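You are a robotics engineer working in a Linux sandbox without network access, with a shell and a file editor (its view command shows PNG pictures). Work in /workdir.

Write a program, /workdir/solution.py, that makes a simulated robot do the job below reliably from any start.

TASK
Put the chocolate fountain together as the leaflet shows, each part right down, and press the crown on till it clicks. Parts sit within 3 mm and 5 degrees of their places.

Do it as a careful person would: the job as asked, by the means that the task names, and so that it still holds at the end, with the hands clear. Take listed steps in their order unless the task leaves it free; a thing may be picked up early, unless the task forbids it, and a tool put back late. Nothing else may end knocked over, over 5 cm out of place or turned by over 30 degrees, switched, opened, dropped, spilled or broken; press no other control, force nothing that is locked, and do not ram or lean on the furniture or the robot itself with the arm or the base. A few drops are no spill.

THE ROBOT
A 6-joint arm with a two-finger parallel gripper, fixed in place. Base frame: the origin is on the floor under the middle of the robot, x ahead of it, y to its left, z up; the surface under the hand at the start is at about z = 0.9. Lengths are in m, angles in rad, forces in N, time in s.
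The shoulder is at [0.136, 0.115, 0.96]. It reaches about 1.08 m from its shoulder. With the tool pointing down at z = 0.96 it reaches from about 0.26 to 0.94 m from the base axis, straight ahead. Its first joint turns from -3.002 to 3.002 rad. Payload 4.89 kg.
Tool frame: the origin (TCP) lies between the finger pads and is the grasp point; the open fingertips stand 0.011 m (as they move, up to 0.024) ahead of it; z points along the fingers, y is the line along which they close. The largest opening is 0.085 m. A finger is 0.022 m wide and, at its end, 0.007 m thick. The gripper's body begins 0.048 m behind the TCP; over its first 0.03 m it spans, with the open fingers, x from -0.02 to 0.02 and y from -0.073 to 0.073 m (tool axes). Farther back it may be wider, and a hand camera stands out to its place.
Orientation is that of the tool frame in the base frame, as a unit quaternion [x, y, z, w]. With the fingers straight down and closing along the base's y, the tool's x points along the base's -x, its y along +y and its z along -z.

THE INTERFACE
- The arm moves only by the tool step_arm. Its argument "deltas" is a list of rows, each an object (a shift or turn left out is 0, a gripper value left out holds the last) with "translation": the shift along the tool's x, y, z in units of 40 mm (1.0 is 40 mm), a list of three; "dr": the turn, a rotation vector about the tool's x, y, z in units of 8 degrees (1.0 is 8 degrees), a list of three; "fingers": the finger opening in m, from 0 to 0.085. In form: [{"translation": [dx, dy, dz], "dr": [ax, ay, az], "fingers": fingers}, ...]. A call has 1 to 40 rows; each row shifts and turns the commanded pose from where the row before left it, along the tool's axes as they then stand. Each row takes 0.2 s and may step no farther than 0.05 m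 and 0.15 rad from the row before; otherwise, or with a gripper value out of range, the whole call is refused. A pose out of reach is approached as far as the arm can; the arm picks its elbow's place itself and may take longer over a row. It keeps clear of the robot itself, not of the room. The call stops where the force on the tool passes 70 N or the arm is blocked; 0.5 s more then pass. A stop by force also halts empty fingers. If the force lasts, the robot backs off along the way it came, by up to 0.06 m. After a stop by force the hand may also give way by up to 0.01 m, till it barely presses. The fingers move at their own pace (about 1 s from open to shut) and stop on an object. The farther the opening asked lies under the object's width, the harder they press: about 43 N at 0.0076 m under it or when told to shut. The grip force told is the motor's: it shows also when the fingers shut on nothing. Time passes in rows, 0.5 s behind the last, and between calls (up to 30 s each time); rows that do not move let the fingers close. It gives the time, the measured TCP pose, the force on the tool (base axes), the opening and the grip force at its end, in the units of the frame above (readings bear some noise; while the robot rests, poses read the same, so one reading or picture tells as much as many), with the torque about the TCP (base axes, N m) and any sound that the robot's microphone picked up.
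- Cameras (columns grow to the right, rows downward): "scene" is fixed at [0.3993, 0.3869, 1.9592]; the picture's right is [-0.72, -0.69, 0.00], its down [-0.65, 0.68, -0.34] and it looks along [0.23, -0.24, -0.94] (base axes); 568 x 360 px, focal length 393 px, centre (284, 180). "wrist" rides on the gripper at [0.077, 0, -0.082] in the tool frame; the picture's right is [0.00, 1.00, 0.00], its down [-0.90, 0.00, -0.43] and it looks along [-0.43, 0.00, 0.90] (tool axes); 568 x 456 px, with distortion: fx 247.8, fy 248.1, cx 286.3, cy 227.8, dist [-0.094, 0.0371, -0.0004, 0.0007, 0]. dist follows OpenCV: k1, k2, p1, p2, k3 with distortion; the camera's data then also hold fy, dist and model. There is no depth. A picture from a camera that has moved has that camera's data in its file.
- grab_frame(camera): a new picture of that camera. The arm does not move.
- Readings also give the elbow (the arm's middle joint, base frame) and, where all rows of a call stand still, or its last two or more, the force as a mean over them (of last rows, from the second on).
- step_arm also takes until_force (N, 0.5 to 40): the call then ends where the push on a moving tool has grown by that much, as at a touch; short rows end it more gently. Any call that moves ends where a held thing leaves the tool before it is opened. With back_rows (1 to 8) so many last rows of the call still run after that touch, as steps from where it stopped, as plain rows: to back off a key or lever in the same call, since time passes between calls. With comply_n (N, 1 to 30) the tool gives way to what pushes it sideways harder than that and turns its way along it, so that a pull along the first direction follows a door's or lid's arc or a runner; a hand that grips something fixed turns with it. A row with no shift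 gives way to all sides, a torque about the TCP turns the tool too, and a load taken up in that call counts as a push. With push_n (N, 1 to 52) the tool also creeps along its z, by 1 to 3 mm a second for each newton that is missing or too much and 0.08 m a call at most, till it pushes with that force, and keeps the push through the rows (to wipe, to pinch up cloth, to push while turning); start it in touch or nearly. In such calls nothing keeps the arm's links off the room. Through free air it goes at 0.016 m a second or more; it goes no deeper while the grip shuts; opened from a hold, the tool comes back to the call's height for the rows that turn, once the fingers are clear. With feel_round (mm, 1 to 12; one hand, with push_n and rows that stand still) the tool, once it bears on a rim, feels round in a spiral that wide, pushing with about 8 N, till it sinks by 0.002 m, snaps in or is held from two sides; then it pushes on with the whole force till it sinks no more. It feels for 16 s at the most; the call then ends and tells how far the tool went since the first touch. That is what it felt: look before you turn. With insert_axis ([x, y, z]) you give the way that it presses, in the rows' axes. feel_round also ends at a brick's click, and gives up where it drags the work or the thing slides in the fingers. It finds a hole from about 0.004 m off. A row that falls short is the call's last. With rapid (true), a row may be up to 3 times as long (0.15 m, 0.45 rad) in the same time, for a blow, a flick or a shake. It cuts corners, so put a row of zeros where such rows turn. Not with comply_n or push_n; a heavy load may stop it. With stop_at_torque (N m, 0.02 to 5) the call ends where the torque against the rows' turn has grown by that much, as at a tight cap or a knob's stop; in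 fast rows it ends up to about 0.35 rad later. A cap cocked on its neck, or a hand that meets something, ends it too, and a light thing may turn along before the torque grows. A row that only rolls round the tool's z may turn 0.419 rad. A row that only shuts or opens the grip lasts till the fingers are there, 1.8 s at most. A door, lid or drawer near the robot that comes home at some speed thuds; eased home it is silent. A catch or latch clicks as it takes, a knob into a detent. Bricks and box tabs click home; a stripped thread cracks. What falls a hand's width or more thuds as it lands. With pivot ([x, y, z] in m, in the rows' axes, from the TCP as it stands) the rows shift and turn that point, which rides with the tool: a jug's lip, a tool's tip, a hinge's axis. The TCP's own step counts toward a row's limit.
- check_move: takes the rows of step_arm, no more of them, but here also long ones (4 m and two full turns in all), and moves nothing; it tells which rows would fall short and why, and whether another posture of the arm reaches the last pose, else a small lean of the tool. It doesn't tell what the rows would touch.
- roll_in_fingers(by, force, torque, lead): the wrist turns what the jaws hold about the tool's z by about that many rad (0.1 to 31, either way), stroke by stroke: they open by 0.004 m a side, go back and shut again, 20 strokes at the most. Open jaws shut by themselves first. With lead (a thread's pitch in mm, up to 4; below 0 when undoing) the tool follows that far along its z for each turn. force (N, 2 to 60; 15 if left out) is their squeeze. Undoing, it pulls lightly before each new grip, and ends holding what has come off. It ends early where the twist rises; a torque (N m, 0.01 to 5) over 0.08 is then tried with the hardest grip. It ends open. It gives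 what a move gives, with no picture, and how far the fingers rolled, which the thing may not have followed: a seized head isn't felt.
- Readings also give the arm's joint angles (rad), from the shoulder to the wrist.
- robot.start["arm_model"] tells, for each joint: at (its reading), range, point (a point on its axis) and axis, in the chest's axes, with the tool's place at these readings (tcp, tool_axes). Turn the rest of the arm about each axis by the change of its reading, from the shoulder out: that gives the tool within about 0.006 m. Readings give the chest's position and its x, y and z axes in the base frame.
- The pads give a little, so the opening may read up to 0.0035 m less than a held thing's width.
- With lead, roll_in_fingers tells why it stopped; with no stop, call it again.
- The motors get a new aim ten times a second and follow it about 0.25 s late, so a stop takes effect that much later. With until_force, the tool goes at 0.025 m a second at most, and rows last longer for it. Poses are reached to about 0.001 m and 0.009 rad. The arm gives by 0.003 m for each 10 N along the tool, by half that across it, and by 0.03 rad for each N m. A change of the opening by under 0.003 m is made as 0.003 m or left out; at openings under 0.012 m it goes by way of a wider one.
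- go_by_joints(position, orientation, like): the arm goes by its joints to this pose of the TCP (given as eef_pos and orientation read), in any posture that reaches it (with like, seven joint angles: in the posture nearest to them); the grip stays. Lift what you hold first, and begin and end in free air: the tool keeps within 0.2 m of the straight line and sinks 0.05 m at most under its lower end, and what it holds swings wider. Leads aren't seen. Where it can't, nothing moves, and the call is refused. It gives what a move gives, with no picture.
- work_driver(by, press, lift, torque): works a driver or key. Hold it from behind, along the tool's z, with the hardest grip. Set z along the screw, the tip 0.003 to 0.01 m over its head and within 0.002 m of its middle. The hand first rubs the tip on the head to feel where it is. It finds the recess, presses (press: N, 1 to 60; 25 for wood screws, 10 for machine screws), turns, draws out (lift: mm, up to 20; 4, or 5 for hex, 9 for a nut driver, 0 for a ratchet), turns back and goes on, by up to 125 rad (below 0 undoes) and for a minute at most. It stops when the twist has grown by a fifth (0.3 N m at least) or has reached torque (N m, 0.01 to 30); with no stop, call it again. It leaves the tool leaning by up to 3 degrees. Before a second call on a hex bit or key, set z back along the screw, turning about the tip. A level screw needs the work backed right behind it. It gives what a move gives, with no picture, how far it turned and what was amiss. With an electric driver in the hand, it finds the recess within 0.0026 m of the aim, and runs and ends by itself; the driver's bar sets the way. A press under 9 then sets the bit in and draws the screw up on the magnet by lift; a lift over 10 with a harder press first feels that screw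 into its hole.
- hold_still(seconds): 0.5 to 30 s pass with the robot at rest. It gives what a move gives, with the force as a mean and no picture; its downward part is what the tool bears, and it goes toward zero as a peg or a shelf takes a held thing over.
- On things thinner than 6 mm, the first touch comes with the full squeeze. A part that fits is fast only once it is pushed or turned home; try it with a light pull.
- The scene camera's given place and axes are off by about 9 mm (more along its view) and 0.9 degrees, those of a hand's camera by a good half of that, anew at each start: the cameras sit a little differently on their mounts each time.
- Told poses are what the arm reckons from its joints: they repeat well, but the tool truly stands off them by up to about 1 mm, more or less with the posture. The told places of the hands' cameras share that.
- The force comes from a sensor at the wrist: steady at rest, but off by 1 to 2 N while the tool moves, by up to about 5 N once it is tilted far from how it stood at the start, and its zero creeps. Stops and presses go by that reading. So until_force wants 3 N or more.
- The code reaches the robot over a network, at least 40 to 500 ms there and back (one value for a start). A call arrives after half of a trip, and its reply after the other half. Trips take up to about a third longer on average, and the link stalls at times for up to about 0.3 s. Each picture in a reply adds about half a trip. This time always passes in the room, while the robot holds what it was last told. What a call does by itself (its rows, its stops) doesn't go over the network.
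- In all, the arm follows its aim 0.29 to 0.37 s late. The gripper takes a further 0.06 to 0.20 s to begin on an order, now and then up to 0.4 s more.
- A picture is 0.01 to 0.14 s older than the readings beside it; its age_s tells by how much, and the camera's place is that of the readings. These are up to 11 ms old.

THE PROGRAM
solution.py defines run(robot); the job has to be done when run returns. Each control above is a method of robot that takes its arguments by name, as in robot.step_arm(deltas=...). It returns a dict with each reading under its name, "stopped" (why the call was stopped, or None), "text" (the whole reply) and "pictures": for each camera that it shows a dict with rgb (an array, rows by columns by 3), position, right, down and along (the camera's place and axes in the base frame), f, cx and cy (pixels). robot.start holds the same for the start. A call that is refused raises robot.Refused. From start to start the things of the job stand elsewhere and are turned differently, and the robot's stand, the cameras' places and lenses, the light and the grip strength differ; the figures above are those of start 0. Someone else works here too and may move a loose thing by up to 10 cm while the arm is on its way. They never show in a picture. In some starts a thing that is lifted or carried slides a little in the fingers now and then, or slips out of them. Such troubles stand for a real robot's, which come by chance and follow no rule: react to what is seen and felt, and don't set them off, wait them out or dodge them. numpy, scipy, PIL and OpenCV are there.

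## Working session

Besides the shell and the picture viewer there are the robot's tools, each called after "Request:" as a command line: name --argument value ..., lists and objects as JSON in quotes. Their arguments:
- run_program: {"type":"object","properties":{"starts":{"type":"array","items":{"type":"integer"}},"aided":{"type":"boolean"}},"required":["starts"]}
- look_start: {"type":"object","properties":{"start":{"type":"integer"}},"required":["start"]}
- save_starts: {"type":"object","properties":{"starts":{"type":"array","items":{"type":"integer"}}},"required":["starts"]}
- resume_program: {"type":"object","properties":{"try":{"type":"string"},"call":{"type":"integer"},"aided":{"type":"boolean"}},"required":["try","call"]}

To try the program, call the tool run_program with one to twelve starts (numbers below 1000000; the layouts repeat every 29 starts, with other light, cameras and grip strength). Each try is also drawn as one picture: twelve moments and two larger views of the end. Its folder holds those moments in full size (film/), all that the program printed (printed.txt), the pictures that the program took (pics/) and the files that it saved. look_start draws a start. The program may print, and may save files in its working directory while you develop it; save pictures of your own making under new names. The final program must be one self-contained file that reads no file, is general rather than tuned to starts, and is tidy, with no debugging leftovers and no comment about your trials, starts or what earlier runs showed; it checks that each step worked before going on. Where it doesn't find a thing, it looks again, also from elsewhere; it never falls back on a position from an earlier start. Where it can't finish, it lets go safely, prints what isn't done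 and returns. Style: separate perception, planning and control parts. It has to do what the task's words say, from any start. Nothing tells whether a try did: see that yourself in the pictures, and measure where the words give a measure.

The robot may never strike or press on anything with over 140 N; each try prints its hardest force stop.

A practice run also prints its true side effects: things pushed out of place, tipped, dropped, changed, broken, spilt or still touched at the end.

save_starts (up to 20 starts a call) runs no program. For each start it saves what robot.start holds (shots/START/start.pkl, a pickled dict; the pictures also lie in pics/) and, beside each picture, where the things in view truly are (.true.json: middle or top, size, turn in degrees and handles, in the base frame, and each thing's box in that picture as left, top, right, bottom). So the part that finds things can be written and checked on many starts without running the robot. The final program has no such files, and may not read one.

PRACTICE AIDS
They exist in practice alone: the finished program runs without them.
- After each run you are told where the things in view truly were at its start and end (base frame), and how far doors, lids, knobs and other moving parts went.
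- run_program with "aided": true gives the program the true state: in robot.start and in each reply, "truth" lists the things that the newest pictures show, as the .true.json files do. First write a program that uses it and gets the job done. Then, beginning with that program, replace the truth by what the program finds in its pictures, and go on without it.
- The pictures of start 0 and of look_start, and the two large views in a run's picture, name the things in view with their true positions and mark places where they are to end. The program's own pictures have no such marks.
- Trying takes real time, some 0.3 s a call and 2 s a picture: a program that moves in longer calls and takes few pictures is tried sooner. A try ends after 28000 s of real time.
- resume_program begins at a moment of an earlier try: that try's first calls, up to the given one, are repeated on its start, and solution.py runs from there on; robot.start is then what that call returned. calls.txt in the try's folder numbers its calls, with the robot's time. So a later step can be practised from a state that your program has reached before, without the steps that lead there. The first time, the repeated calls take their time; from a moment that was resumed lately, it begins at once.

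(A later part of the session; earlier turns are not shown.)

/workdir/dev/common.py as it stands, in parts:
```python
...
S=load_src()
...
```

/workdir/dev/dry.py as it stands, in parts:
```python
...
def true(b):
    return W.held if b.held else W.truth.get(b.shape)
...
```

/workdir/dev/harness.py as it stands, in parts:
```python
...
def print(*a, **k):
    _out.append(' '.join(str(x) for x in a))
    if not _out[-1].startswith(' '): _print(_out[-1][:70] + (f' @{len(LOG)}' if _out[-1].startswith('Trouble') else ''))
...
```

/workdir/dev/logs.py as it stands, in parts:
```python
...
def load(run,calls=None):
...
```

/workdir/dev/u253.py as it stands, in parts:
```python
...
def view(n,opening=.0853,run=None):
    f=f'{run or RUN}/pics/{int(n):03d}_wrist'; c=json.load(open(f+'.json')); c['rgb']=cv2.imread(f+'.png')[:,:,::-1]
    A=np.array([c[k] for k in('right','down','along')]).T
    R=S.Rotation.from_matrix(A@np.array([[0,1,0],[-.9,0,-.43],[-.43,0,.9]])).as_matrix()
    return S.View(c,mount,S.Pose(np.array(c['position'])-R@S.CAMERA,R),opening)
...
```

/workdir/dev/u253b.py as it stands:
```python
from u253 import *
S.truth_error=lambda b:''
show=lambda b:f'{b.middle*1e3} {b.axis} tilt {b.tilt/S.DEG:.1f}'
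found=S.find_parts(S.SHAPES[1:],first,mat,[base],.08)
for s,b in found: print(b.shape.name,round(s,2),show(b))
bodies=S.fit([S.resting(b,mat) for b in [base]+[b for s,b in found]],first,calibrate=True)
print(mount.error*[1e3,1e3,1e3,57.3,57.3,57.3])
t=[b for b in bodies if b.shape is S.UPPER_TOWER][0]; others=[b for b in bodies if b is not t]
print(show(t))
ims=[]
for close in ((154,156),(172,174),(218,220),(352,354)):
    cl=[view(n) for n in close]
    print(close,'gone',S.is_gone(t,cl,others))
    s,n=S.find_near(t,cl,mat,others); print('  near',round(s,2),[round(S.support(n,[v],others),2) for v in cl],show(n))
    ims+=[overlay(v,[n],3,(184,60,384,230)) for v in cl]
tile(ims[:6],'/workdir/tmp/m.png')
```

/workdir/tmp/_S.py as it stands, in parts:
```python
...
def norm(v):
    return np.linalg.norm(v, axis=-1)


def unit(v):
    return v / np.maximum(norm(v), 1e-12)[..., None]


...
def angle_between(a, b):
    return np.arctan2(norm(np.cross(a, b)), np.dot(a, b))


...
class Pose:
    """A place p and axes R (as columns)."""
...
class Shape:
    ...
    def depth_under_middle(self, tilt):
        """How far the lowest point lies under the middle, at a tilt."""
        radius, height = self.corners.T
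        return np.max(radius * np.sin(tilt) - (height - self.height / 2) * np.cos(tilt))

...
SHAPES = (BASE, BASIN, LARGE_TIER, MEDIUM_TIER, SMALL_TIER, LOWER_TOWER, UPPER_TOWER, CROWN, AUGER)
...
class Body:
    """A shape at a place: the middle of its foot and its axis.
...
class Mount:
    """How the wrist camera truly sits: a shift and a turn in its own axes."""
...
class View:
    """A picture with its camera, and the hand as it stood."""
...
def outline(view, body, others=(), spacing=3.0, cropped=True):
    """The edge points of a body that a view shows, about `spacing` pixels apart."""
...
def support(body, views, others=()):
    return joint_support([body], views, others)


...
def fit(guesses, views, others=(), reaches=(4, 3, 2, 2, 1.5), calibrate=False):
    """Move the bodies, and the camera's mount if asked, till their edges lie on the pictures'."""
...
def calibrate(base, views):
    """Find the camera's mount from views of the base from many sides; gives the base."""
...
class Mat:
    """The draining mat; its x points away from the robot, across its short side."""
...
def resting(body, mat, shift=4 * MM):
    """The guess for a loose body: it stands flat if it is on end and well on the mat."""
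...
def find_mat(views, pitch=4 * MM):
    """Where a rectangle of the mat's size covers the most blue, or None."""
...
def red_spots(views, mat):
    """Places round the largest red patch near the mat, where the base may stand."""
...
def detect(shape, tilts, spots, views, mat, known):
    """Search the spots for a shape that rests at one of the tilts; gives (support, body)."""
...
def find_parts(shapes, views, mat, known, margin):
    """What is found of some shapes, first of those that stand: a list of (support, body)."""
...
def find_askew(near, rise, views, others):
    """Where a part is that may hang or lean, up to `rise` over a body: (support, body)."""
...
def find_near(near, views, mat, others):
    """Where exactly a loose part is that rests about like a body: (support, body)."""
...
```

```bash
cd /workdir; cat src/10_models.py; cat build.sh; cat dev/u253.py; ls; ls runs 2>/dev/null | tail -30
```

```text
"""Assemble the chocolate fountain as its leaflet shows.

Every part is a body of revolution.  Its outline is fitted to the edges in the wrist
camera's pictures, grips and paths are planned against a model of the arm, and each
part is lowered onto its place by sight and by feel.  Lengths are in m unless told.
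"""
from dataclasses import dataclass, field, replace
from itertools import product

import cv2
import numpy as np
from scipy import ndimage
from scipy.spatial.transform import Rotation

MM = 1e-3
DEG = np.pi / 180
UP = np.array([0.0, 0.0, 1.0])
COUNTER_Z = 0.9
MAT_Z = COUNTER_Z + 8 * MM


class Trouble(Exception):
    """A step did not go as planned."""
    weight = 1


class NoWay(Trouble):
    """The arm cannot get to a pose from where it is."""


class DeadEnd(Trouble):
    """A trouble that a further try is unlikely to mend."""
    weight = 5


# ======================================================================== geometry

def norm(v):
    return np.linalg.norm(v, axis=-1)


def unit(v):
    return v / np.maximum(norm(v), 1e-12)[..., None]


def limited(vector, length):
    return unit(vector) * min(norm(vector), length)


def turn(rotvec):
    return Rotation.from_rotvec(rotvec).as_matrix()


def rotvec_of(matrix):
    return Rotation.from_matrix(matrix).as_rotvec()


def angle_between(a, b):
    return np.arctan2(norm(np.cross(a, b)), np.dot(a, b))


def shortest_turn(a, b):
    """The smallest rotation that takes direction a to direction b."""
    across = np.cross(a, b)
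    if norm(across) < 1e-9:
        across = np.cross(a, np.eye(3)[np.argmin(np.abs(a))])
    return turn(unit(across) * angle_between(a, b))


def heading(azimuth):
    return np.array([np.cos(azimuth), np.sin(azimuth), 0.0])


def across(vector, axis):
    """The part of a vector that lies across an axis."""
    return vector - np.dot(vector, axis) * axis


@dataclass(frozen=True)
class Pose:
    """A place p and axes R (as columns)."""
    p: np.ndarray
    R: np.ndarray

    def shifted(self, by):
        return Pose(self.p + by, self.R)


def tool_axes(azimuth, lean):
    """Fingers down with the camera facing `azimuth`, then leant that way by `lean`.

    A negative lean brings the camera over the grasp point, a positive one lowers it.
    """
    return turn(azimuth * UP) @ turn([0, -lean, 0]) @ np.diag([-1.0, 1.0, -1.0])


# ======================================================================== the parts

class Shape:
    """A body of revolution: a closed profile of (radius, height[, mark]) in mm.

    Corners and flanks show in a picture where they form an outline.  Marks: 'c' is a
    crease that shows from any side, 'x' a corner and 'f' a flank that is of no use.
    """

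    def __init__(self, name, profile, rests=(0,)):
        self.name = name
        self.corners = np.array([p[:2] for p in profile], float) * MM
        self.marks = [p[2] if len(p) > 2 else "" for p in profile]
        self.runs = np.roll(self.corners, -1, axis=0) - self.corners
        self.normals = unit(self.runs)[:, ::-1] * [1, -1]
        self.radius, self.height = self.corners.max(axis=0)
        self.rests = [tilt * DEG for tilt in rests]
        solid = np.zeros((800, 440), np.uint8)
        cv2.fillPoly(solid, [np.int32((self.corners / MM + [0, 110]) * 16)], 1, shift=3)
        self._distance = ((ndimage.distance_transform_edt(1 - solid)
                           - ndimage.distance_transform_edt(solid)) * 0.5 * MM)

    def distance(self, radius, height):
        """How far points lie from the surface; far points read too near."""
        row = np.clip(np.rint((height / MM + 110) * 2), 0, 799).astype(int)
        col = np.clip(np.rint(radius / MM * 2), 0, 439).astype(int)
        return self._distance[row, col]

    def depth_under_middle(self, tilt):
        """How far the lowest point lies under the middle, at a tilt."""
        radius, height = self.corners.T
        return np.max(radius * np.sin(tilt) - (height - self.height / 2) * np.cos(tilt))

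    def hides(self, points, eye):
        """Which points (own axes) this shape hides from the eye."""
        length = norm(eye - points)[:, None]
        ray = (eye - points) / length
        rise = np.where(np.abs(self.runs[:, 1]) < 1e-6, 1e-6, self.runs[:, 1])
        slope = self.runs[:, 0] / rise
        above = points[:, 2:] - self.corners[:, 1]
        r0, r1 = self.corners[:, 0] + slope * above, slope * ray[:, 2:]
        a = (ray[:, :2] ** 2).sum(1, keepdims=True) - r1 ** 2
        b = (ray[:, :2] * points[:, :2]).sum(1, keepdims=True) - r0 * r1
        c = (points[:, :2] ** 2).sum(1, keepdims=True) - r0 ** 2
        meets = b * b > a * c
        root = np.sqrt(np.maximum(b * b - a * c, 0))
        hidden = np.zeros(len(points), bool)
        for sign in (-1, 1):
            t = (-b + sign * root) / np.where(np.abs(a) < 1e-12, 1e-12, a)
            share = (above + t * ray[:, 2:]) / rise
            hidden |= (meets & (t > 0.8 * MM) & (t < length) & (share >= 0) & (share <= 1)).any(1)
        return hidden

    def edges(self, eye, spacing):
        """Points on the edges that the eye sees and their tangents, in own axes."""
        far, bearing = np.hypot(eye[0], eye[1]), np.arctan2(eye[1], eye[0])
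        found = []
        for i, ((radius, height), mark) in enumerate(zip(self.corners, self.marks)):
            before, after = self.normals[i - 1], self.normals[i]
            if radius > 0 and "x" not in mark:
                t = np.linspace(0, 2 * np.pi, max(12, int(2 * np.pi * radius / spacing)), False)
                faces = [n[0] * (far * np.cos(t) - radius) + n[1] * (eye[2] - height) > 0
                         for n in (before, after)]
                convex = before[0] * after[1] > before[1] * after[0]
                t = t[(faces[0] != faces[1]) & convex | faces[0] & faces[1] & ("c" in mark)]
                out = np.stack([np.cos(t + bearing), np.sin(t + bearing), 0 * t], 1)
                normal = unit(before + after)
                found.append((out * radius + height * UP, out[:, [1, 0, 2]] * [-1, 1, 0],
                              out * normal[0] + normal[1] * UP))
            run = self.runs[i]
            if norm(run) > 2.5 * MM and after[0] > 1e-3 and "f" not in mark:
                cosine = (radius * after[0] - after[1] * (eye[2] - height)) / (after[0] * far + 1e-12)
                if abs(cosine) < 1:
                    count = max(1, int(norm(run) / spacing))
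                    along = self.corners[i] + (np.arange(count)[:, None] + 0.5) / count * run
                    for side in (-1, 1):
                        plane = np.array([heading(bearing + side * np.arccos(cosine)), UP])
                        found.append((along @ plane, np.tile(unit(run) @ plane, (count, 1)),
                                      np.tile(after @ plane, (count, 1))))
        points, tangents, normals = (np.concatenate(x) for x in zip(*found))
        seen = ~self.hides(points + normals * 0.1 * MM, eye)
        return points[seen], tangents[seen]


def tier_shape(name, radius, height, bore):
    """A dome under a collar that is 12 mm long and 3 mm thick."""
    collar, dome = bore + 3, height - 11
    arc = [(collar + (radius - collar) * np.cos(t), dome * np.sin(t))
           for t in np.array([12, 30, 50, 70]) * DEG]
    return Shape(name, [(radius - 2, 0, "x"), (radius, 0, "c"), *arc, (collar, dome, "c"),
                        (collar, height - 1.2), (collar - 1.2, height, "x"),
                        (bore, height, "c"), (bore, dome - 1)], rests=(0, 10, 180))


BASE = Shape("base", [
    (0, 0), (67, 0), (70, 5), (69.3, 16), (65, 38), (58, 66), (54, 70, "c"), (16, 70, "c"),
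    (16, 79.5), (13.7, 82), (3.3, 82, "x"), (3.3, 99.7), (2, 101), (0, 101)])
BASIN = Shape("basin", [
    (16.5, 0), (64.5, 0), (87, 32.6), (87, 35, "c"), (84, 35, "x"), (62, 3, "x"), (19.5, 3, "c"),
    (19.5, 16.6), (18.3, 18, "x"), (16.5, 18, "c")], rests=(0, 8))
AUGER = Shape("auger", [
    (0, 0), (8.5, 0), (8.5, 22), (4, 27, "xf"), (4, 28, "xf"), (9.7, 28, "xf"), (9.7, 135, "x"),
    (4, 135, "x"), (4, 152, "c"), (0, 152)], rests=(0, 90))
LOWER_TOWER = Shape("lower tower", [
    (20, 0), (23, 0), (23, 52.6, "x"), (26, 52.6), (26, 55, "c"), (23, 55, "x"), (23, 88.6),
    (21.8, 90, "x"), (20, 90, "c")], rests=(0, 90, 180))
UPPER_TOWER = Shape("upper tower", [
    (12.5, 0), (18.3, 0), (19.5, 1.2), (19.5, 14, "x"), (23, 14, "c"), (23, 22, "c"), (19, 22, "x"),
    (19, 60.8), (17.8, 62, "x"), (16, 62, "x"), (16, 96.8), (14.8, 98, "x"), (12.5, 98, "c")],
    rests=(0, 95, 180))
LARGE_TIER = tier_shape("large tier", 64, 35, 23.5)
MEDIUM_TIER = tier_shape("medium tier", 52, 32, 19.5)
SMALL_TIER = tier_shape("small tier", 40, 29, 16.5)
CROWN = Shape("crown", [
    (16.5, 0), (19.3, 0), (19.3, 11, "x"), (26, 22, "c"), (23, 22, "c"), (12.5, 13, "c"),
    (12.5, 10), (16.5, 10, "x")], rests=(0, 20, 180, 74))
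PEG = Shape("peg", [(0, 0), (4, 0), (4, 18), (0, 18)])     # on the mat, for the auger to stand on
SHAPES = (BASE, BASIN, LARGE_TIER, MEDIUM_TIER, SMALL_TIER, LOWER_TOWER, UPPER_TOWER, CROWN, AUGER)


@dataclass(frozen=True)
class Body:
    """A shape at a place: the middle of its foot and its axis.

    These are in the base frame, or in the tool's frame for a body that is held.
    """
    shape: Shape
    foot: np.ndarray
    axis: np.ndarray
    held: bool = False

    def at(self, height):
        return self.foot + height * self.axis

    @property
    def middle(self):
        return self.at(self.shape.height / 2)

    @property
    def top(self):
        return self.at(self.shape.height)

    @property
    def tilt(self):
        return angle_between(self.axis, UP)

    @property
    def lies(self):
        return 45 * DEG < self.tilt < 135 * DEG

    @property
    def flipped(self):
        return replace(self, foot=self.top, axis=-self.axis)

    def shifted(self, by):
        return replace(self, foot=self.foot + by)

    def in_room(self, tool):
        if not self.held:
            return self
        return Body(self.shape, tool.p + tool.R @ self.foot, tool.R @ self.axis)

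    def in_hand(self, tool):
        return Body(self.shape, (self.foot - tool.p) @ tool.R, self.axis @ tool.R, held=True)

    def distance(self, points):
        offset = points - self.foot
        height = offset @ self.axis
        radius = np.sqrt(np.maximum((offset ** 2).sum(-1) - height ** 2, 0))
        return self.shape.distance(radius, height)


# ======================================================================== the hand

def fingertip(opening):
    """How far the fingertips stand ahead of the TCP; they advance as they close."""
    link = 57 * MM
    return 11 * MM + link * (np.sqrt(1 - (opening / 2 / link - 0.103) ** 2) - 0.767)


def hand_prisms(opening):
    """Convex blocks that cover the gripper: (half width in x, outline in y and z), in mm."""
    y, z = opening / 2 / MM, fingertip(opening) / MM
    blocks = [(11, [(y, z), (y + 7.5, z), (y + 7.5, z - 38), (y, z - 38)]),
              (9, [(y + 7, z - 4), (y + 13, z - 6), (y + 17, z - 40), (y + 7, z - 40)]),
              (15, [(y + 3, z - 38), (y + 27, z - 35), (y + 34, z - 46), (y + 3, z - 50)]),
              (20, [(y + 1, z - 46), (y + 30, z - 46), (70, -66), (6, -80)]),
              (22, [(0, -48), (38, -48), (38, -80), (0, -80)]),
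              (38, [(0, -68), (34, -68), (34, -85), (0, -85)])]
    return [np.array([(x, side * a, b) for x in (-half, half) for a, b in outline]) * MM
            for half, outline in blocks for side in (-1, 1)]
#!/bin/bash
cd /workdir
if [ "$1" = final ]; then cat src/*.py | grep -v '# dbg$' > solution.py; else cat src/*.py dev/harness.py $1 > solution.py; fi
python3 -m py_compile solution.py && rm -rf __pycache__
from common import *
RUN='/workdir/runs/040_start253'
mount=S.Mount()
def view(n,opening=.0853,run=None):
    f=f'{run or RUN}/pics/{int(n):03d}_wrist'; c=json.load(open(f+'.json')); c['rgb']=cv2.imread(f+'.png')[:,:,::-1]
    A=np.array([c[k] for k in('right','down','along')]).T
    R=S.Rotation.from_matrix(A@np.array([[0,1,0],[-.9,0,-.43],[-.43,0,.9]])).as_matrix()
    return S.View(c,mount,S.Pose(np.array(c['position'])-R@S.CAMERA,R),opening)
first=[view(n) for n in (3,5,8,11,13,17,21,23)]
mat=S.find_mat(first[:3])
base=S.calibrate(S.Body(S.BASE,np.array([.726,.23,.908]),S.UP),first)
if __name__=='__main__':
    print(mount.error*[1e3,1e3,1e3,57.3,57.3,57.3],base.middle*1e3,mat)
    show=lambda b:f'{b.middle*1e3} {b.axis} tilt {b.tilt/S.DEG:.1f}'
    ims=[]
    for tour,close in (((3,5,8,11,13,17,21,23),(154,156)),((159,161,164,166,169),(172,174)),((192,194,197,199,202,204,207,210,213,215),(218,220))):
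        vs=[view(n) for n in tour]; cl=[view(n) for n in close]
        spots=S.busy_spots(vs,mat,[base],.08); spots=spots[S.norm(spots-[.414,.361])<.1]
        s,b=S.detect(S.UPPER_TOWER,S.UPPER_TOWER.rests,spots,vs,mat,[base]); print('detect',round(s,2),show(b))
        for q in (b,b.flipped):
            s,n=S.find_near(q,cl,mat,[base]); print('  near',round(s,2),[round(S.support(n,[v]),2) for v in cl],show(n))
        n=S.find_near(b,cl,mat,[base])[1]
        ims+=[overlay(v,[n],3,(184,60,384,230)) for v in cl]
    tile(ims,'/workdir/tmp/m.png')
build.sh
dev
lib0.py
pics
runs
shots
solution.py
src
start0
tmp
031_start225
031_start227
031_start228
031_start229
031_start231
031_start234
031_start237
031_start240
031_start241
032_start237
033_start237
034_start237
035_start237
036_start237
037_start237
038_start237
039_start237
040_start242
040_start243
040_start244
040_start245
040_start246
040_start247
040_start249
040_start252
040_start253
040_start255
040_start259
040_start266
041_start266
```

```bash
cd /workdir/dev; cat common.py; cat harness.py | head -80; cat > u253c.py <<'EOF'
from u253 import *
import time
S.truth_error=lambda b:''
show=lambda b:f'{np.round(b.middle*1e3,1)} {np.round(b.axis,3)} tilt {b.tilt/S.DEG:.1f}'
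found=S.find_parts(S.SHAPES[1:],first,mat,[base],.08)
bodies=S.fit([S.resting(b,mat) for b in [base]+[b for s,b in found]],first,calibrate=True)
t=[b for b in bodies if b.shape is S.UPPER_TOWER][0]; others=[b for b in bodies if b is not t]
print(show(t), 'rest z', S.COUNTER_Z+t.shape.depth_under_middle(t.tilt))
for close in ((154,156),(172,174),(218,220),(352,354)):
    cl=[view(n) for n in close]
    print(close)
    for reaches in ((6,4,3,2,2,1.5),(3,2,2,1.5,1.5),(4,3,2,2,1.5)):
        b,=S.fit([S.resting(t,mat)],cl,others,reaches)
        print('   ',reaches,round(S.support(b,cl,others),2),show(b))
    t0=time.time(); s,b=S.find_askew(t,15e-3,cl,others); print('    askew',round(s,2),show(b),round(time.time()-t0,1))
EOF
python3 u253c.py
```

```text
import sys,glob,pickle,json,types,os
import numpy as np,cv2
np.set_printoptions(precision=2,suppress=True,linewidth=160)
def load_src():
    m=types.ModuleType('S');sys.modules['S']=m
    src=''.join(open(f).read() for f in sorted(glob.glob('/workdir/src/*.py')))
    open('/workdir/tmp/_S.py','w').write(src)
    exec(compile(src,'/workdir/tmp/_S.py','exec'),m.__dict__);return m
S=load_src()
def overlay(view,bodies,scale=2,crop=None,mask=True):
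    im=np.uint8(np.clip(view.image,0,255))[:,:,::-1].copy()
    if mask:
        e=cv2.morphologyEx(np.uint8(view.free),cv2.MORPH_GRADIENT,np.ones((2,2),np.uint8))>0; im[e]=(255,0,255)
    im=cv2.resize(im,None,fx=scale,fy=scale,interpolation=cv2.INTER_CUBIC)
    for b in bodies:
        e=S.outline(view,b,bodies)
        if not len(e.uv): continue
        off,w=S.find_edges(view,e,2)
        for p,o,k in zip(e.uv,off,w):
            cv2.circle(im,tuple(np.int32(((p+.5)*scale-.5)*16).tolist()),14,(0,255,0) if k>0 and abs(o)<.7 else (0,0,255),-1,cv2.LINE_AA,4)
    if crop: im=im[int(crop[1]*scale):int(crop[3]*scale),int(crop[0]*scale):int(crop[2]*scale)]
    return im[::-1,::-1].copy()
def tile(ims,out,cols=3):
    ims=list(ims)
    while len(ims)%cols: ims.append(ims[0]*0)
    cv2.imwrite(out,np.vstack([np.hstack(ims[i:i+cols]) for i in range(0,len(ims),cols)]))


# ---- development harness
import pickle as _pk, time as _time, resource as _res
_real_run = run
LOG = []
_N = [0]
def debug(view, bodies):
    im = np.uint8(np.clip(view.image, 0, 255))[:, :, ::-1].copy()
    im = cv2.resize(im, None, fx=2, fy=2, interpolation=cv2.INTER_CUBIC)
    for b in bodies:
        e = outline(view, b, bodies, 4)
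        if not len(e.uv): continue
        off, w = find_edges(view, e, 2)
        for p, o, k in zip(e.uv, off, w):
            cv2.circle(im, tuple(np.int32(((p + .5) * 2 - .5) * 16).tolist()), 16, (0, 255, 0) if k > 0 and abs(o) < .7 else (0, 0, 255), -1, cv2.LINE_AA, 4)
    cv2.imwrite(f'dbg_{_N[0]:02d}.jpg', im[::-1, ::-1], [cv2.IMWRITE_JPEG_QUALITY, 80])
    _out[-1] += f' #{_N[0]} @{len(LOG)}'
    _N[0] += 1
_NAMES={'base':'fountain base','basin':'fountain basin','crown':'fountain crown'}
def truth_error(body):
    for n, kw, o in LOG[::-1]:
        if n == 'grab_frame':
            for t in o.get('truth') or []:
                if t['name'] == _NAMES.get(body.shape.name, body.shape.name):
                    return f"TRUTH {(body.middle - t['centre']) * 1e3} {body.tilt / DEG:.1f}/{t['tilt']}"
            return ''
class _Spy:
    def __init__(s, r):
        s._r = r; s.start = r.start; s.Refused = r.Refused; s.n = 0
    def __getattr__(s, name):
        f = getattr(s._r, name)
        def g(**kw):
            o = f(**kw); s.n += 1
            d = dict(o)
            d['pictures'] = {c: {k: v for k, v in p.items() if k != 'rgb'} for c, p in o.get('pictures', {}).items()}
            LOG.append((name, kw, d))
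            if o.get('stopped') and 'as much as was asked' not in o['stopped']: print(f'{" " * ("left the tool" in o["stopped"])}[call {s.n} stopped: {o["stopped"][:70]}]')
            for l in o.get('text', '').splitlines():
                if l.startswith('heard'): print(f'{" " * ("snap" in l)}[call {s.n} {l}]')
            return o
        return g
_print = print
_out = []
def print(*a, **k):
    _out.append(' '.join(str(x) for x in a))
    if not _out[-1].startswith(' '): _print(_out[-1][:70] + (f' @{len(LOG)}' if _out[-1].startswith('Trouble') else ''))
def run(robot):
    np.set_printoptions(precision=2, suppress=True, linewidth=200)
    t = _time.process_time()
    try:
        _real_run(_Spy(robot))
    finally:
        _out.append(f'cpu {round(_time.process_time() - t)} rss {_res.getrusage(_res.RUSAGE_SELF).ru_maxrss // 1024}')
        open('dbg.txt', 'w').write('\n'.join(_out) + '\n')
        _pk.dump(({k: v for k, v in robot.start.items() if k != 'pictures'}, LOG), open('log.pkl', 'wb'))
     detect basin True 0.85
     detect large tier True 0.76
     detect medium tier True 0.79
     detect small tier True 0.72
     detect lower tower True 0.73
     detect upper tower True 0.2
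     detect crown True 0.47
     detect auger True 0.79
     detect upper tower False 0.57
     detect crown False 0.65
[412.8 361.2 917.2] [-0.99  0.08 -0.08] tilt 94.5 rest z 0.9207951308740014
(154, 156)
    (6, 4, 3, 2, 2, 1.5) 0.38 [414.1 360.7 913. ] [-0.99  0.07 -0.09] tilt 95.2
    (3, 2, 2, 1.5, 1.5) 0.44 [414.1 361.  913.7] [-0.99  0.08 -0.09] tilt 95.4
    (4, 3, 2, 2, 1.5) 0.42 [414.  360.8 913.9] [-0.99  0.07 -0.08] tilt 94.7
    askew 0.53 [412.9 360.1 919.9] [-1.    0.07  0.01] tilt 89.2 0.6
(172, 174)
    (6, 4, 3, 2, 2, 1.5) 0.38 [412.7 359.7 917. ] [-1.    0.04 -0.05] tilt 93.0
    (3, 2, 2, 1.5, 1.5) 0.39 [412.8 360.8 916. ] [-1.    0.07 -0.05] tilt 93.1
    (4, 3, 2, 2, 1.5) 0.39 [412.8 360.4 916.3] [-1.    0.05 -0.05] tilt 92.9
    askew 0.55 [414.4 360.2 917.6] [-0.99  0.08 -0.11] tilt 96.2 0.5
(218, 220)
    (6, 4, 3, 2, 2, 1.5) 0.38 [413.  360.  914.9] [-1.    0.05 -0.05] tilt 92.9
    (3, 2, 2, 1.5, 1.5) 0.38 [412.8 360.8 914.7] [-1.    0.07 -0.04] tilt 92.5
    (4, 3, 2, 2, 1.5) 0.38 [413.  360.4 914.7] [-1.    0.06 -0.05] tilt 92.8
    askew 0.52 [412.8 359.9 920.2] [-1.    0.07 -0.02] tilt 91.3 0.5
(352, 354)
    (6, 4, 3, 2, 2, 1.5) 0.31 [413.4 361.  912.5] [-1.    0.07 -0.06] tilt 93.7
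    (3, 2, 2, 1.5, 1.5) 0.36 [413.5 361.2 913.5] [-0.99  0.08 -0.07] tilt 94.1
    (4, 3, 2, 2, 1.5) 0.34 [413.5 361.1 913.2] [-0.99  0.07 -0.07] tilt 94.0
    askew 0.47 [412.7 360.1 920.4] [-1.    0.06  0.04] tilt 87.5 0.6
```

```bash
cd /workdir; cat runs/040_start253/printed.txt | head -60; ls runs/040_start253
```

```text
Trouble: the upper tower is not to be found.
Trouble: the stack does not show where it was.
Trouble: stopped in row 5: the held thing left the tool; the commanded pose is now the measured one.
The fountain is put together and its crown has clicked.
calls.txt
film
film.png
pics
printed.txt
solution.py
```

```bash
cd /workdir; ls shots | head -80 | tr '\n' ' '; for s in 8 9 21 23 25; do python3 - <<EOF
import json,glob
for f in glob.glob('/workdir/shots/$s/pics/*scene.true.json'):
    d=json.load(open(f))
    for t in (d if isinstance(d,list) else d.get('things',d)):
        if 'tower' in t['name']: print($s,{k:v for k,v in t.items() if k not in('box',)})
EOF
done; cd dev; python3 u253b.py >/dev/null
```

```text
0 1 10 11 12 13 14 15 16 17 18 19 2 20 21 22 23 24 25 26 27 28 29 3 30 31 32 33 34 35 36 37 38 39 4 5 6 7 8 9 8 {'name': 'lower tower', 'centre': [0.49, 0.084, 0.925], 'size': [0.052, 0.052, 0.09], 'yaw': -98.0, 'tilt': 87, 'foot_top_z': [0.89, 0.959]}
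8 {'name': 'upper tower', 'centre': [0.83, 0.436, 0.957], 'size': [0.046, 0.046, 0.098], 'yaw': -3.0, 'tilt': 0, 'foot_top_z': [0.908, 1.006]}
9 {'name': 'lower tower', 'centre': [0.894, 0.143, 0.953], 'size': [0.052, 0.052, 0.09], 'yaw': -140.0, 'tilt': 0, 'foot_top_z': [0.908, 0.998]}
9 {'name': 'upper tower', 'centre': [0.512, 0.362, 0.92], 'size': [0.046, 0.046, 0.098], 'yaw': 84.0, 'tilt': 95, 'foot_top_z': [0.887, 0.952]}
21 {'name': 'lower tower', 'centre': [0.53, 0.238, 0.953], 'size': [0.052, 0.052, 0.09], 'yaw': -65.0, 'tilt': 0, 'foot_top_z': [0.908, 0.998]}
21 {'name': 'upper tower', 'centre': [0.414, 0.361, 0.92], 'size': [0.046, 0.046, 0.098], 'yaw': -100.0, 'tilt': 95, 'foot_top_z': [0.883, 0.957]}
23 {'name': 'lower tower', 'centre': [0.607, 0.186, 0.925], 'size': [0.052, 0.052, 0.09], 'yaw': 92.0, 'tilt': 87, 'foot_top_z': [0.89, 0.959]}
23 {'name': 'upper tower', 'centre': [0.82, 0.334, 0.957], 'size': [0.046, 0.046, 0.098], 'yaw': 113.0, 'tilt': 0, 'foot_top_z': [0.908, 1.006]}
25 {'name': 'lower tower', 'centre': [0.614, 0.23, 0.953], 'size': [0.052, 0.052, 0.09], 'yaw': 81.0, 'tilt': 0, 'foot_top_z': [0.908, 0.998]}
25 {'name': 'upper tower', 'centre': [0.521, 0.517, 0.92], 'size': [0.046, 0.046, 0.098], 'yaw': 91.0, 'tilt': 95, 'foot_top_z': [0.887, 0.952]}
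```

View /workdir/tmp/m.png

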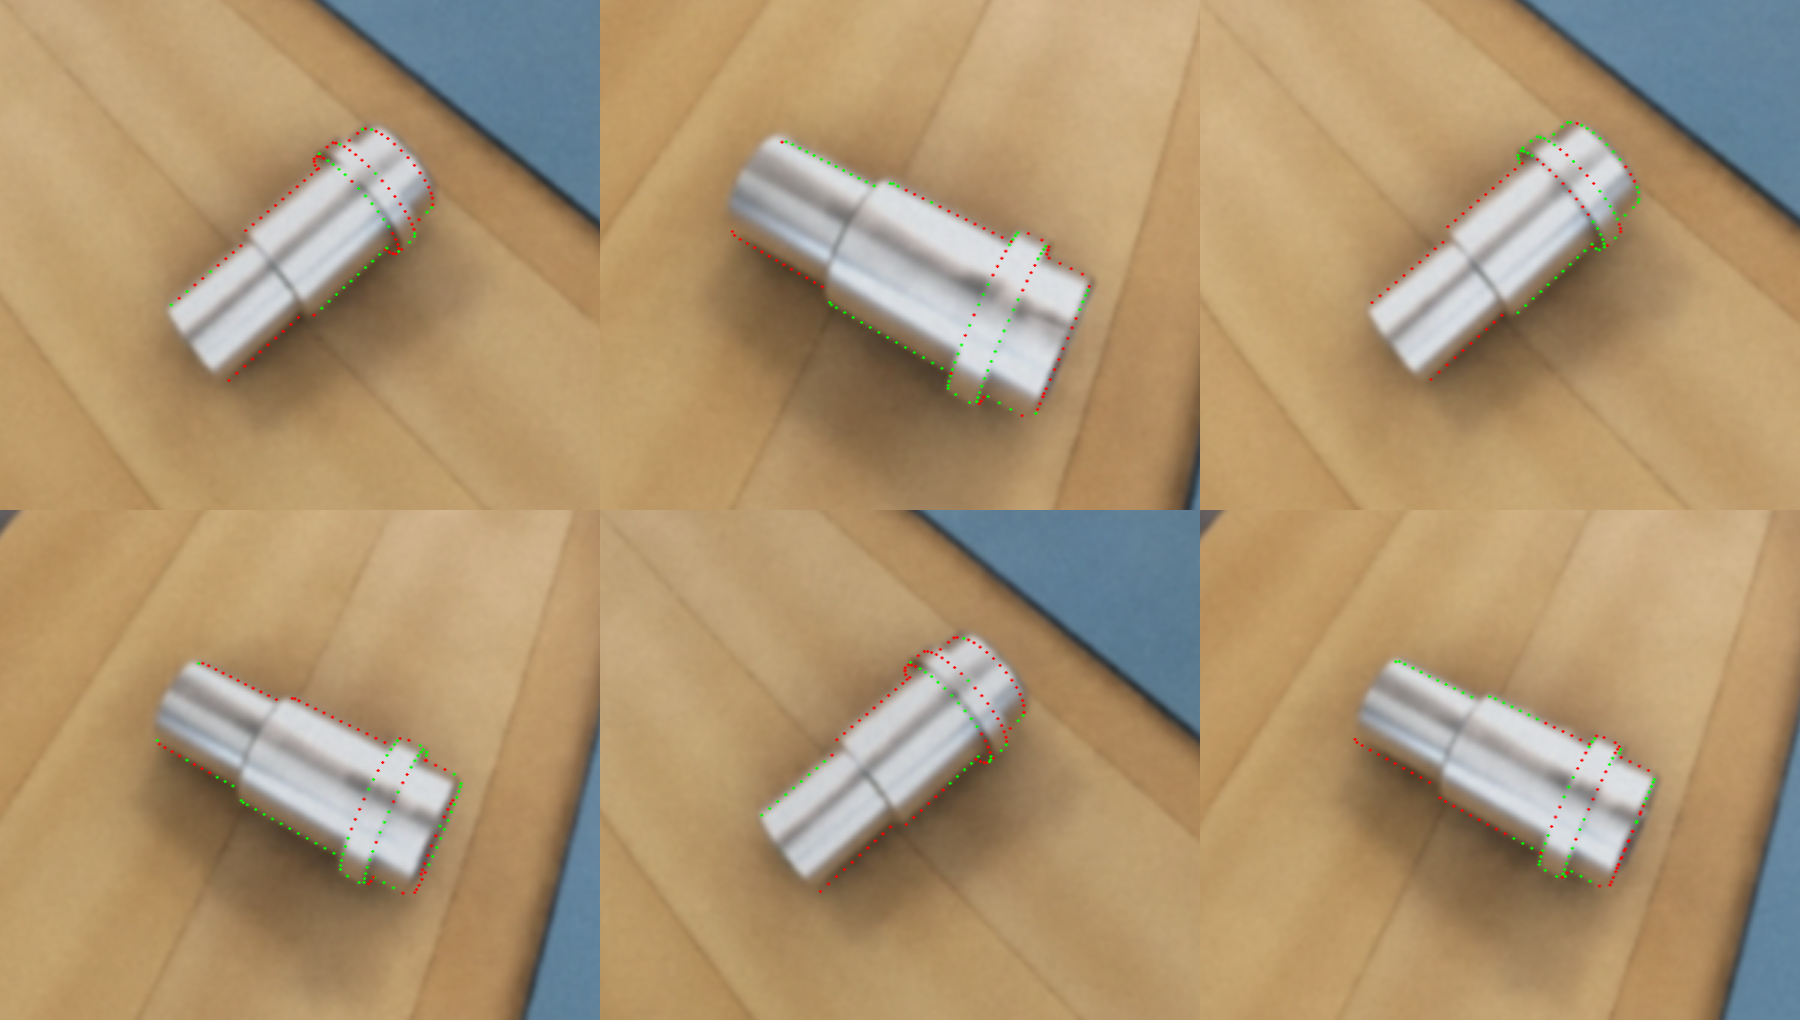

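```bash
cd /workdir; for d in runs/*; do s=${d##*start}; l=$((s%29)); case $l in 8|9|21|23|25) echo $d $l $(ls $d/pics 2>/dev/null| grep -c wrist.png) $(ls $d | grep -c log.pkl);; esac; done; head -30 runs/040_start253/calls.txt; ls runs/040_start253/pics | head -30 | tr '\n' ' '; nproc
```

```text
runs/007_start21 21 9 1
runs/007_start8 8 9 1
runs/008_start23 23 9 1
runs/008_start9 9 9 1
runs/012_start21 21 91 1
runs/012_start23 23 89 1
runs/012_start8 8 84 1
runs/012_start9 9 121 1
runs/013_start9 9 70 1
runs/014_start25 25 80 1
runs/021_start9 9 88 1
runs/025_start66 8 70 1
runs/027_start124 8 86 0
runs/027_start154 9 78 0
runs/027_start166 21 79 0
runs/027_start168 23 84 0
runs/029_start66 8 73 1
runs/031_start228 25 97 0
runs/031_start240 8 79 0
runs/031_start241 9 70 0
runs/040_start253 21 167 0
runs/040_start255 23 78 0
1 0.1 s grab_frame
2 2.1 s step_arm
3 2.2 s grab_frame
4 5.0 s step_arm
5 5.2 s grab_frame
6 8.7 s step_arm
7 8.9 s grab_frame
8 14.0 s step_arm
9 14.1 s grab_frame
10 18.7 s step_arm
11 18.9 s grab_frame
12 26.3 s step_arm
13 27.3 s step_arm
14 27.6 s grab_frame
15 31.6 s step_arm
16 32.6 s step_arm
17 32.7 s grab_frame
18 36.5 s step_arm
19 36.7 s grab_frame
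20 73.4 s step_arm
21 74.5 s step_arm
22 74.6 s grab_frame
23 76.3 s step_arm
24 80.9 s step_arm
25 81.1 s grab_frame
26 82.2 s step_arm
27 85.0 s step_arm
28 86.7 s step_arm
29 88.5 s step_arm
30 88.7 s grab_frame
000_scene.json 000_scene.png 000_wrist.json 000_wrist.png 001_scene.json 001_scene.png 003_wrist.json 003_wrist.png 005_wrist.json 005_wrist.png 008_wrist.json 008_wrist.png 011_wrist.json 011_wrist.png 013_wrist.json 013_wrist.png 017_wrist.json 017_wrist.png 021_wrist.json 021_wrist.png 023_wrist.json 023_wrist.png 028_wrist.json 028_wrist.png 032_wrist.json 032_wrist.png 038_wrist.json 038_wrist.png 041_wrist.json 041_wrist.png 2
```

```bash
cd /workdir/dev; cat > u_lying.py <<'EOF'
"""Collect, for runs with a lying tower, calibrated close views and the survey's estimate."""
from common import *
S.truth_error=lambda b:''
S.print=lambda *a,**k:None
TRUE={8:('lower',[.490,.084,.925]),9:('upper',[.512,.362,.92]),21:('upper',[.414,.361,.92]),23:('lower',[.607,.186,.925]),25:('upper',[.521,.517,.92])}
def mk(run,n,mount,opening=.0853):
    f=f'{run}/pics/{int(n):03d}_wrist'; c=json.load(open(f+'.json')); c['rgb']=cv2.imread(f+'.png')[:,:,::-1]
    A=np.array([c[k] for k in('right','down','along')]).T
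    R=S.Rotation.from_matrix(A@np.array([[0,1,0],[-.9,0,-.43],[-.43,0,.9]])).as_matrix()
    return S.View(c,mount,S.Pose(np.array(c['position'])-R@S.CAMERA,R),opening)
def numbers(run):
    grabs={int(l.split()[0]) for l in open(run+'/calls.txt') if 'grab_frame' in l}
    ns=sorted(int(os.path.basename(f)[:3]) for f in glob.glob(run+'/pics/*_wrist.png'))
    return [n for n in ns if n>0]
if __name__=='__main__':
  out={}
  for run in ['012_start21','012_start23','012_start8','012_start9','013_start9','014_start25','021_start9','025_start66','027_start124','027_start154','027_start166','027_start168','029_start66','031_start228','031_start240','031_start241','040_start253','040_start255']:
    run='/workdir/runs/'+run; lay=int(run.split('start')[1])%29
    ns=numbers(run); mount=S.Mount()
    first=[mk(run,n,mount) for n in ns[:8]]
    mat=S.find_mat(first[:3])
    if mat is None: print(run,'no mat'); continue
    _,base=S.detect(S.BASE,[0],S.red_spots(first[:3],mat),first[:3],mat,[])
    base=S.calibrate(base,first)
    found=S.find_parts(S.SHAPES[1:],first,mat,[base],.08)
    bodies=S.fit([S.resting(b,mat) for b in [base]+[b for s,b in found]],first,calibrate=True)
    shape=S.LOWER_TOWER if TRUE[lay][0]=='lower' else S.UPPER_TOWER
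    t=[b for b in bodies if b.shape is shape]
    if not t: print(run,'not found'); continue
    t=t[0]; pairs=[]; prev=None
    for n in ns[8:]:
        c=json.load(open(f'{run}/pics/{n:03d}_wrist.json')); d=t.middle-c['position']
        aimed=S.angle_between(d,np.array(c['along']))<25*S.DEG
        kind=28 if aimed and abs(S.norm(d)-.28)<.02 else 22 if aimed and abs(S.norm(d)-.22)<.02 else 0
        if prev and prev[1]==28 and kind==22: pairs.append((prev[0],n))
        prev=(n,kind)
    print(run,(t.middle-TRUE[lay][1])*1e3,round(t.tilt/S.DEG,1),pairs,flush=True)
    out[run]=dict(lay=lay,ns=ns,error=mount.error,mat=(mat.centre,mat.azimuth),bodies=[(b.shape.name,b.foot,b.axis) for b in bodies],name=shape.name,pairs=pairs)
  pickle.dump(out,open('/workdir/tmp/lying.pkl','wb'))
EOF
timeout 570 python3 u_lying.py
```

```text
/workdir/runs/012_start21 [-1.55  0.13 -0.62] 94.8 [(155, 158)]
/workdir/runs/012_start23 [ 1.14  0.86 -1.82] 86.8 [(126, 128)]
/workdir/runs/012_start8 [ 0.45 -0.16 -2.35] 84.0 [(92, 94)]
/workdir/runs/012_start9 [ 0.9  -0.44 -0.88] 95.3 [(158, 161)]
/workdir/runs/013_start9 [ 0.8  -0.1  -0.95] 95.5 [(156, 158)]
/workdir/runs/014_start25 [-0.93  0.56 -1.2 ] 94.8 [(153, 155)]
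/workdir/runs/021_start9 [ 0.74 -0.37 -0.8 ] 95.2 [(184, 186)]
/workdir/runs/025_start66 [-0.23  0.58 -0.16] 87.0 [(94, 97)]
/workdir/runs/027_start124 [-0.24 -0.18 -1.61] 83.7 [(127, 130)]
/workdir/runs/027_start154 [-0.45  0.42 -0.96] 95.4 [(154, 157)]
/workdir/runs/027_start166 [-1.51 -0.16 -1.09] 95.4 [(180, 183)]
/workdir/runs/027_start168 [ 0.98  1.02 -1.96] 87.0 [(91, 94)]
/workdir/runs/029_start66 [-0.32  0.48 -0.46] 87.2 [(92, 95)]
```

```bash
cd /workdir/dev; python3 u_lying.py > ../tmp/lying.txt 2>&1; tail -6 ../tmp/lying.txt
```

```text
Still running in the background as job /tmp/bash_jobs.1000/8c8124c67398 (pid 18749).
```

```bash
cd /workdir/dev; tail -6 ../tmp/lying.txt; cat > u_lying2.py <<'EOF'
from u_lying import *
D=pickle.load(open('/workdir/tmp/lying.pkl','rb'))
rng=np.random.default_rng(0)
byname={s.name:s for s in S.SHAPES}
rows=[]
for run,d in D.items():
    mount=S.Mount(); mount.error=d['error']; mat=S.Mat(*d['mat'])
    bodies=[S.Body(byname[n],f,a) for n,f,a in d['bodies']]
    t=[b for b in bodies if b.shape.name==d['name']][0]
    others=[b for b in bodies if b is not t]
    true=np.array(TRUE[d['lay']][1]); tt=95 if d['name'][0]=='u' else 87
    for pair in d['pairs'][:4]:
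        cl=[mk(run,n,mount) for n in pair]
        res=[]
        for k in range(4):
            n=t if k==0 else S.Body(t.shape,t.foot+rng.normal(0,1.5e-3,3),S.unit(t.axis+rng.normal(0,.02,3)))
            s,b=S.find_near(n,cl,mat,others)
            res.append((s,*(b.middle-true)*1e3,b.tilt/S.DEG-tt))
        fs,fb=S.find_near(t.flipped,cl,mat,others)
        res=np.array(res); rows+=list(res)
        print(run[-12:],d['name'][0],'score',res[:,0],'flip',round(fs,2),'err',res[0,1:],'worst',np.abs(res[:,1:]).max(0),flush=True)
rows=np.array(rows); print('min',rows[:,0].min(),'mean',rows[:,0].mean(),'rms',np.sqrt((rows[:,1:]**2).mean(0)))
EOF
python3 u_lying2.py
```

```text
/workdir/runs/029_start66 [-0.32  0.48 -0.46] 87.2 [(92, 95)]
/workdir/runs/031_start228 [-2.01  2.43 -1.05] 95.1 [(155, 157)]
/workdir/runs/031_start240 [ 2.09 -0.76 -2.44] 86.5 [(94, 96), (110, 113)]
/workdir/runs/031_start241 [-0.13 -0.71 -0.47] 95.1 [(158, 160)]
/workdir/runs/040_start253 [-1.22  0.26 -2.88] 94.5 [(154, 156), (352, 354)]
/workdir/runs/040_start255 [ 1.54 -0.07 -2.41] 87.5 [(89, 91)]
/012_start21 u score [0.53 0.54 0.54 0.57] flip 0.21 err [-1.2   0.11 -2.47 -0.33] worst [1.48 0.26 2.92 1.15]
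/012_start23 l score [0.62 0.62 0.61 0.6 ] flip 0.31 err [ 1.53  1.64 -4.93 -0.17] worst [1.74 1.69 5.35 0.61]
s/012_start8 l score [0.63 0.63 0.62 0.62] flip 0.32 err [ 0.4   0.85 -3.93 -1.16] worst [0.95 0.95 4.45 1.46]
s/012_start9 u score [0.57 0.62 0.56 0.61] flip 0.05 err [ 1.04 -0.51 -2.48  0.43] worst [1.16 0.69 2.48 0.56]
s/013_start9 u score [0.55 0.57 0.52 0.56] flip 0.08 err [ 1.12 -0.47 -2.68  0.83] worst [1.13 0.87 3.59 0.86]
/014_start25 u score [0.49 0.56 0.48 0.53] flip 0.13 err [-0.35  0.5  -5.26  0.44] worst [0.37 0.58 5.54 0.44]
s/021_start9 u score [0.55 0.61 0.6  0.57] flip 0.12 err [ 0.79 -0.29 -2.57  1.02] worst [0.83 0.46 2.57 1.04]
/025_start66 l score [0.67 0.64 0.69 0.69] flip 0.36 err [-0.17  0.26 -0.69  0.37] worst [0.65 0.86 3.84 2.12]
027_start124 l score [0.65 0.61 0.66 0.61] flip 0.33 err [ 0.79  0.35 -3.3  -1.44] worst [0.79 0.5  3.66 1.63]
027_start154 u score [0.54 0.54 0.6  0.53] flip 0.09 err [-0.03  0.23 -3.41  1.47] worst [0.44 0.24 3.74 1.77]
027_start166 u score [0.59 0.55 0.57 0.56] flip 0.22 err [-1.35 -0.05 -2.85  1.05] worst [1.35 0.52 3.31 1.3 ]
027_start168 l score [0.7  0.7  0.71 0.7 ] flip 0.36 err [-0.08  0.99 -2.97 -1.76] worst [0.09 1.04 3.11 2.01]
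/029_start66 l score [0.67 0.66 0.66 0.67] flip 0.36 err [-0.09  0.31 -0.62  0.44] worst [0.09 0.37 0.92 0.81]
031_start228 u score [0.55 0.62 0.53 0.61] flip 0.18 err [-2.02  1.65 -2.29 -0.55] worst [2.02 2.07 2.29 1.31]
031_start240 l score [0.65 0.66 0.62 0.65] flip 0.33 err [ 2.14  0.17 -4.92 -0.11] worst [2.38 0.21 5.58 0.51]
031_start240 l score [0.65 0.65 0.63 0.6 ] flip 0.33 err [ 2.15  0.18 -4.9  -0.08] worst [2.41 0.34 9.69 0.63]
031_start241 u score [0.63 0.61 0.6  0.62] flip 0.19 err [ 0.37 -0.74 -1.81 -0.37] worst [0.37 0.81 2.05 0.81]
040_start253 u score [0.38 0.55 0.41 0.56] flip 0.1 err [ 0.12 -0.23 -7.16  0.13] worst [0.71 1.83 7.16 3.  ]
040_start253 u score [0.33 0.46 0.39 0.36] flip 0.08 err [-0.43 -0.03 -7.43 -0.88] worst [0.94 2.14 7.43 2.  ]
040_start255 l score [0.63 0.63 0.63 0.63] flip 0.33 err [ 1.56  1.57 -6.46  0.48] worst [1.62 1.57 6.47 0.49]
min 0.3304554375427602 mean 0.5880296490853635 rms [1.12 0.83 3.78 1.06]
```

```bash
cd /workdir; python3 - <<'EOF'
import re
p='src/10_models.py'; s=open(p).read()
s=s.replace('''    Corners and flanks show in a picture where they form an outline.  Marks: 'c' is a
    crease that shows from any side, 'x' a corner and 'f' a flank that is of no use.
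''','''    Corners and flanks show in a picture where they form an outline.  Marks: 'c' is a
    crease that shows from any side, 'x' a corner and 'f' a flank that is of no use,
    's' a corner that is of use only from the side.
''')
s=s.replace('''            if radius > 0 and "x" not in mark:
''','''            if radius > 0 and "x" not in mark and not ("s" in mark and eye[2] > height + far / 4):
''')
s=s.replace('''(21.8, 90, "x"), (20, 90, "c")], rests=(0, 90, 180))''','''(21.8, 90, "s"), (20, 90, "c")], rests=(0, 87, 180))''')
s=s.replace('''(19, 60.8), (17.8, 62, "x"), (16, 62, "x"), (16, 96.8), (14.8, 98, "x"),''','''(19, 60.8), (17.8, 62, "s"), (16, 62, "x"), (16, 96.8), (14.8, 98, "s"),''')
open(p,'w').write(s)
EOF
diff -r src tmp/src_040; cd dev; python3 u_lying2.py
```

```text
diff -r src/10_models.py tmp/src_040/10_models.py
103,104c103
<     crease that shows from any side, 'x' a corner and 'f' a flank that is of no use,
<     's' a corner that is of use only from the side.
---
>     crease that shows from any side, 'x' a corner and 'f' a flank that is of no use.
157c156
<             if radius > 0 and "x" not in mark and not ("s" in mark and eye[2] > height + far / 4):
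---
>             if radius > 0 and "x" not in mark:
203c202
<     (21.8, 90, "s"), (20, 90, "c")], rests=(0, 87, 180))
---
>     (21.8, 90, "x"), (20, 90, "c")], rests=(0, 90, 180))
206c205
<     (19, 60.8), (17.8, 62, "s"), (16, 62, "x"), (16, 96.8), (14.8, 98, "s"), (12.5, 98, "c")],
---
>     (19, 60.8), (17.8, 62, "x"), (16, 62, "x"), (16, 96.8), (14.8, 98, "x"), (12.5, 98, "c")],
/012_start21 u score [0.54 0.55 0.55 0.55] flip 0.29 err [-0.78  0.16 -2.53  0.3 ] worst [0.78 0.16 2.53 0.58]
/012_start23 l score [0.62 0.62 0.61 0.59] flip 0.45 err [ 0.64  1.14 -2.31 -1.09] worst [0.99 1.32 3.57 1.84]
s/012_start8 l score [0.61 0.61 0.6  0.6 ] flip 0.44 err [ 0.03  0.6  -2.37 -1.35] worst [0.44 0.78 3.4  2.08]
s/012_start9 u score [0.58 0.53 0.57 0.6 ] flip 0.17 err [ 1.1  -0.5  -2.22  0.4 ] worst [1.17 0.61 3.14 0.47]
s/013_start9 u score [0.58 0.58 0.58 0.59] flip 0.25 err [ 1.13 -0.5  -2.13  0.66] worst [1.21 0.72 2.25 0.8 ]
/014_start25 u score [0.52 0.57 0.51 0.54] flip 0.26 err [-0.34  0.22 -4.24  0.08] worst [0.61 0.22 4.24 2.3 ]
s/021_start9 u score [0.59 0.6  0.6  0.59] flip 0.24 err [ 0.75 -0.45 -1.67  0.72] worst [0.77 0.46 1.67 0.77]
/025_start66 l score [0.65 0.64 0.67 0.61] flip 0.48 err [ 0.07  0.35 -1.34  0.58] worst [0.39 0.58 2.66 1.87]
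027_start124 l score [0.63 0.59 0.65 0.59] flip 0.46 err [ 0.4   0.05 -2.   -1.57] worst [0.49 0.54 2.71 1.72]
027_start154 u score [0.56 0.56 0.59 0.53] flip 0.23 err [-0.31 -0.08 -1.77  0.44] worst [0.32 0.1  2.85 0.92]
027_start166 u score [0.6  0.54 0.57 0.54] flip 0.27 err [-1.41 -0.24 -1.85  0.6 ] worst [1.41 0.65 2.77 0.98]
027_start168 l score [0.69 0.69 0.69 0.69] flip 0.48 err [-0.14  0.8  -2.36 -1.47] worst [0.23 0.87 2.57 1.88]
/029_start66 l score [0.66 0.66 0.65 0.66] flip 0.48 err [ 0.13  0.4  -1.13  0.67] worst [0.23 0.5  1.55 1.21]
031_start228 u score [0.57 0.61 0.56 0.59] flip 0.2 err [-1.75  1.78 -2.58  0.1 ] worst [1.75 1.78 2.58 1.28]
031_start240 l score [0.61 0.62 0.57 0.6 ] flip 0.44 err [ 1.59 -0.12 -2.98 -1.03] worst [2.   0.34 4.54 1.03]
031_start240 l score [0.61 0.61 0.59 0.55] flip 0.45 err [ 1.69 -0.   -3.33 -0.82] worst [2.41 0.2  9.16 0.93]
031_start241 u score [0.61 0.61 0.61 0.62] flip 0.28 err [ 0.48 -0.74 -1.82 -0.71] worst [0.53 0.75 2.02 0.88]
040_start253 u score [0.5  0.45 0.57 0.56] flip 0.26 err [ 0.22 -0.51 -5.17  0.3 ] worst [0.53 0.71 5.92 0.52]
040_start253 u score [0.45 0.49 0.43 0.46] flip 0.25 err [-0.24 -0.34 -5.81 -0.4 ] worst [0.24 1.25 5.81 0.4 ]
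040_start255 l score [0.59 0.58 0.57 0.58] flip 0.45 err [ 1.32  1.44 -5.65  0.06] worst [1.54 1.49 6.39 0.3 ]
min 0.427082784395256 mean 0.5856841912271459 rms [0.95 0.72 3.19 0.95]
```

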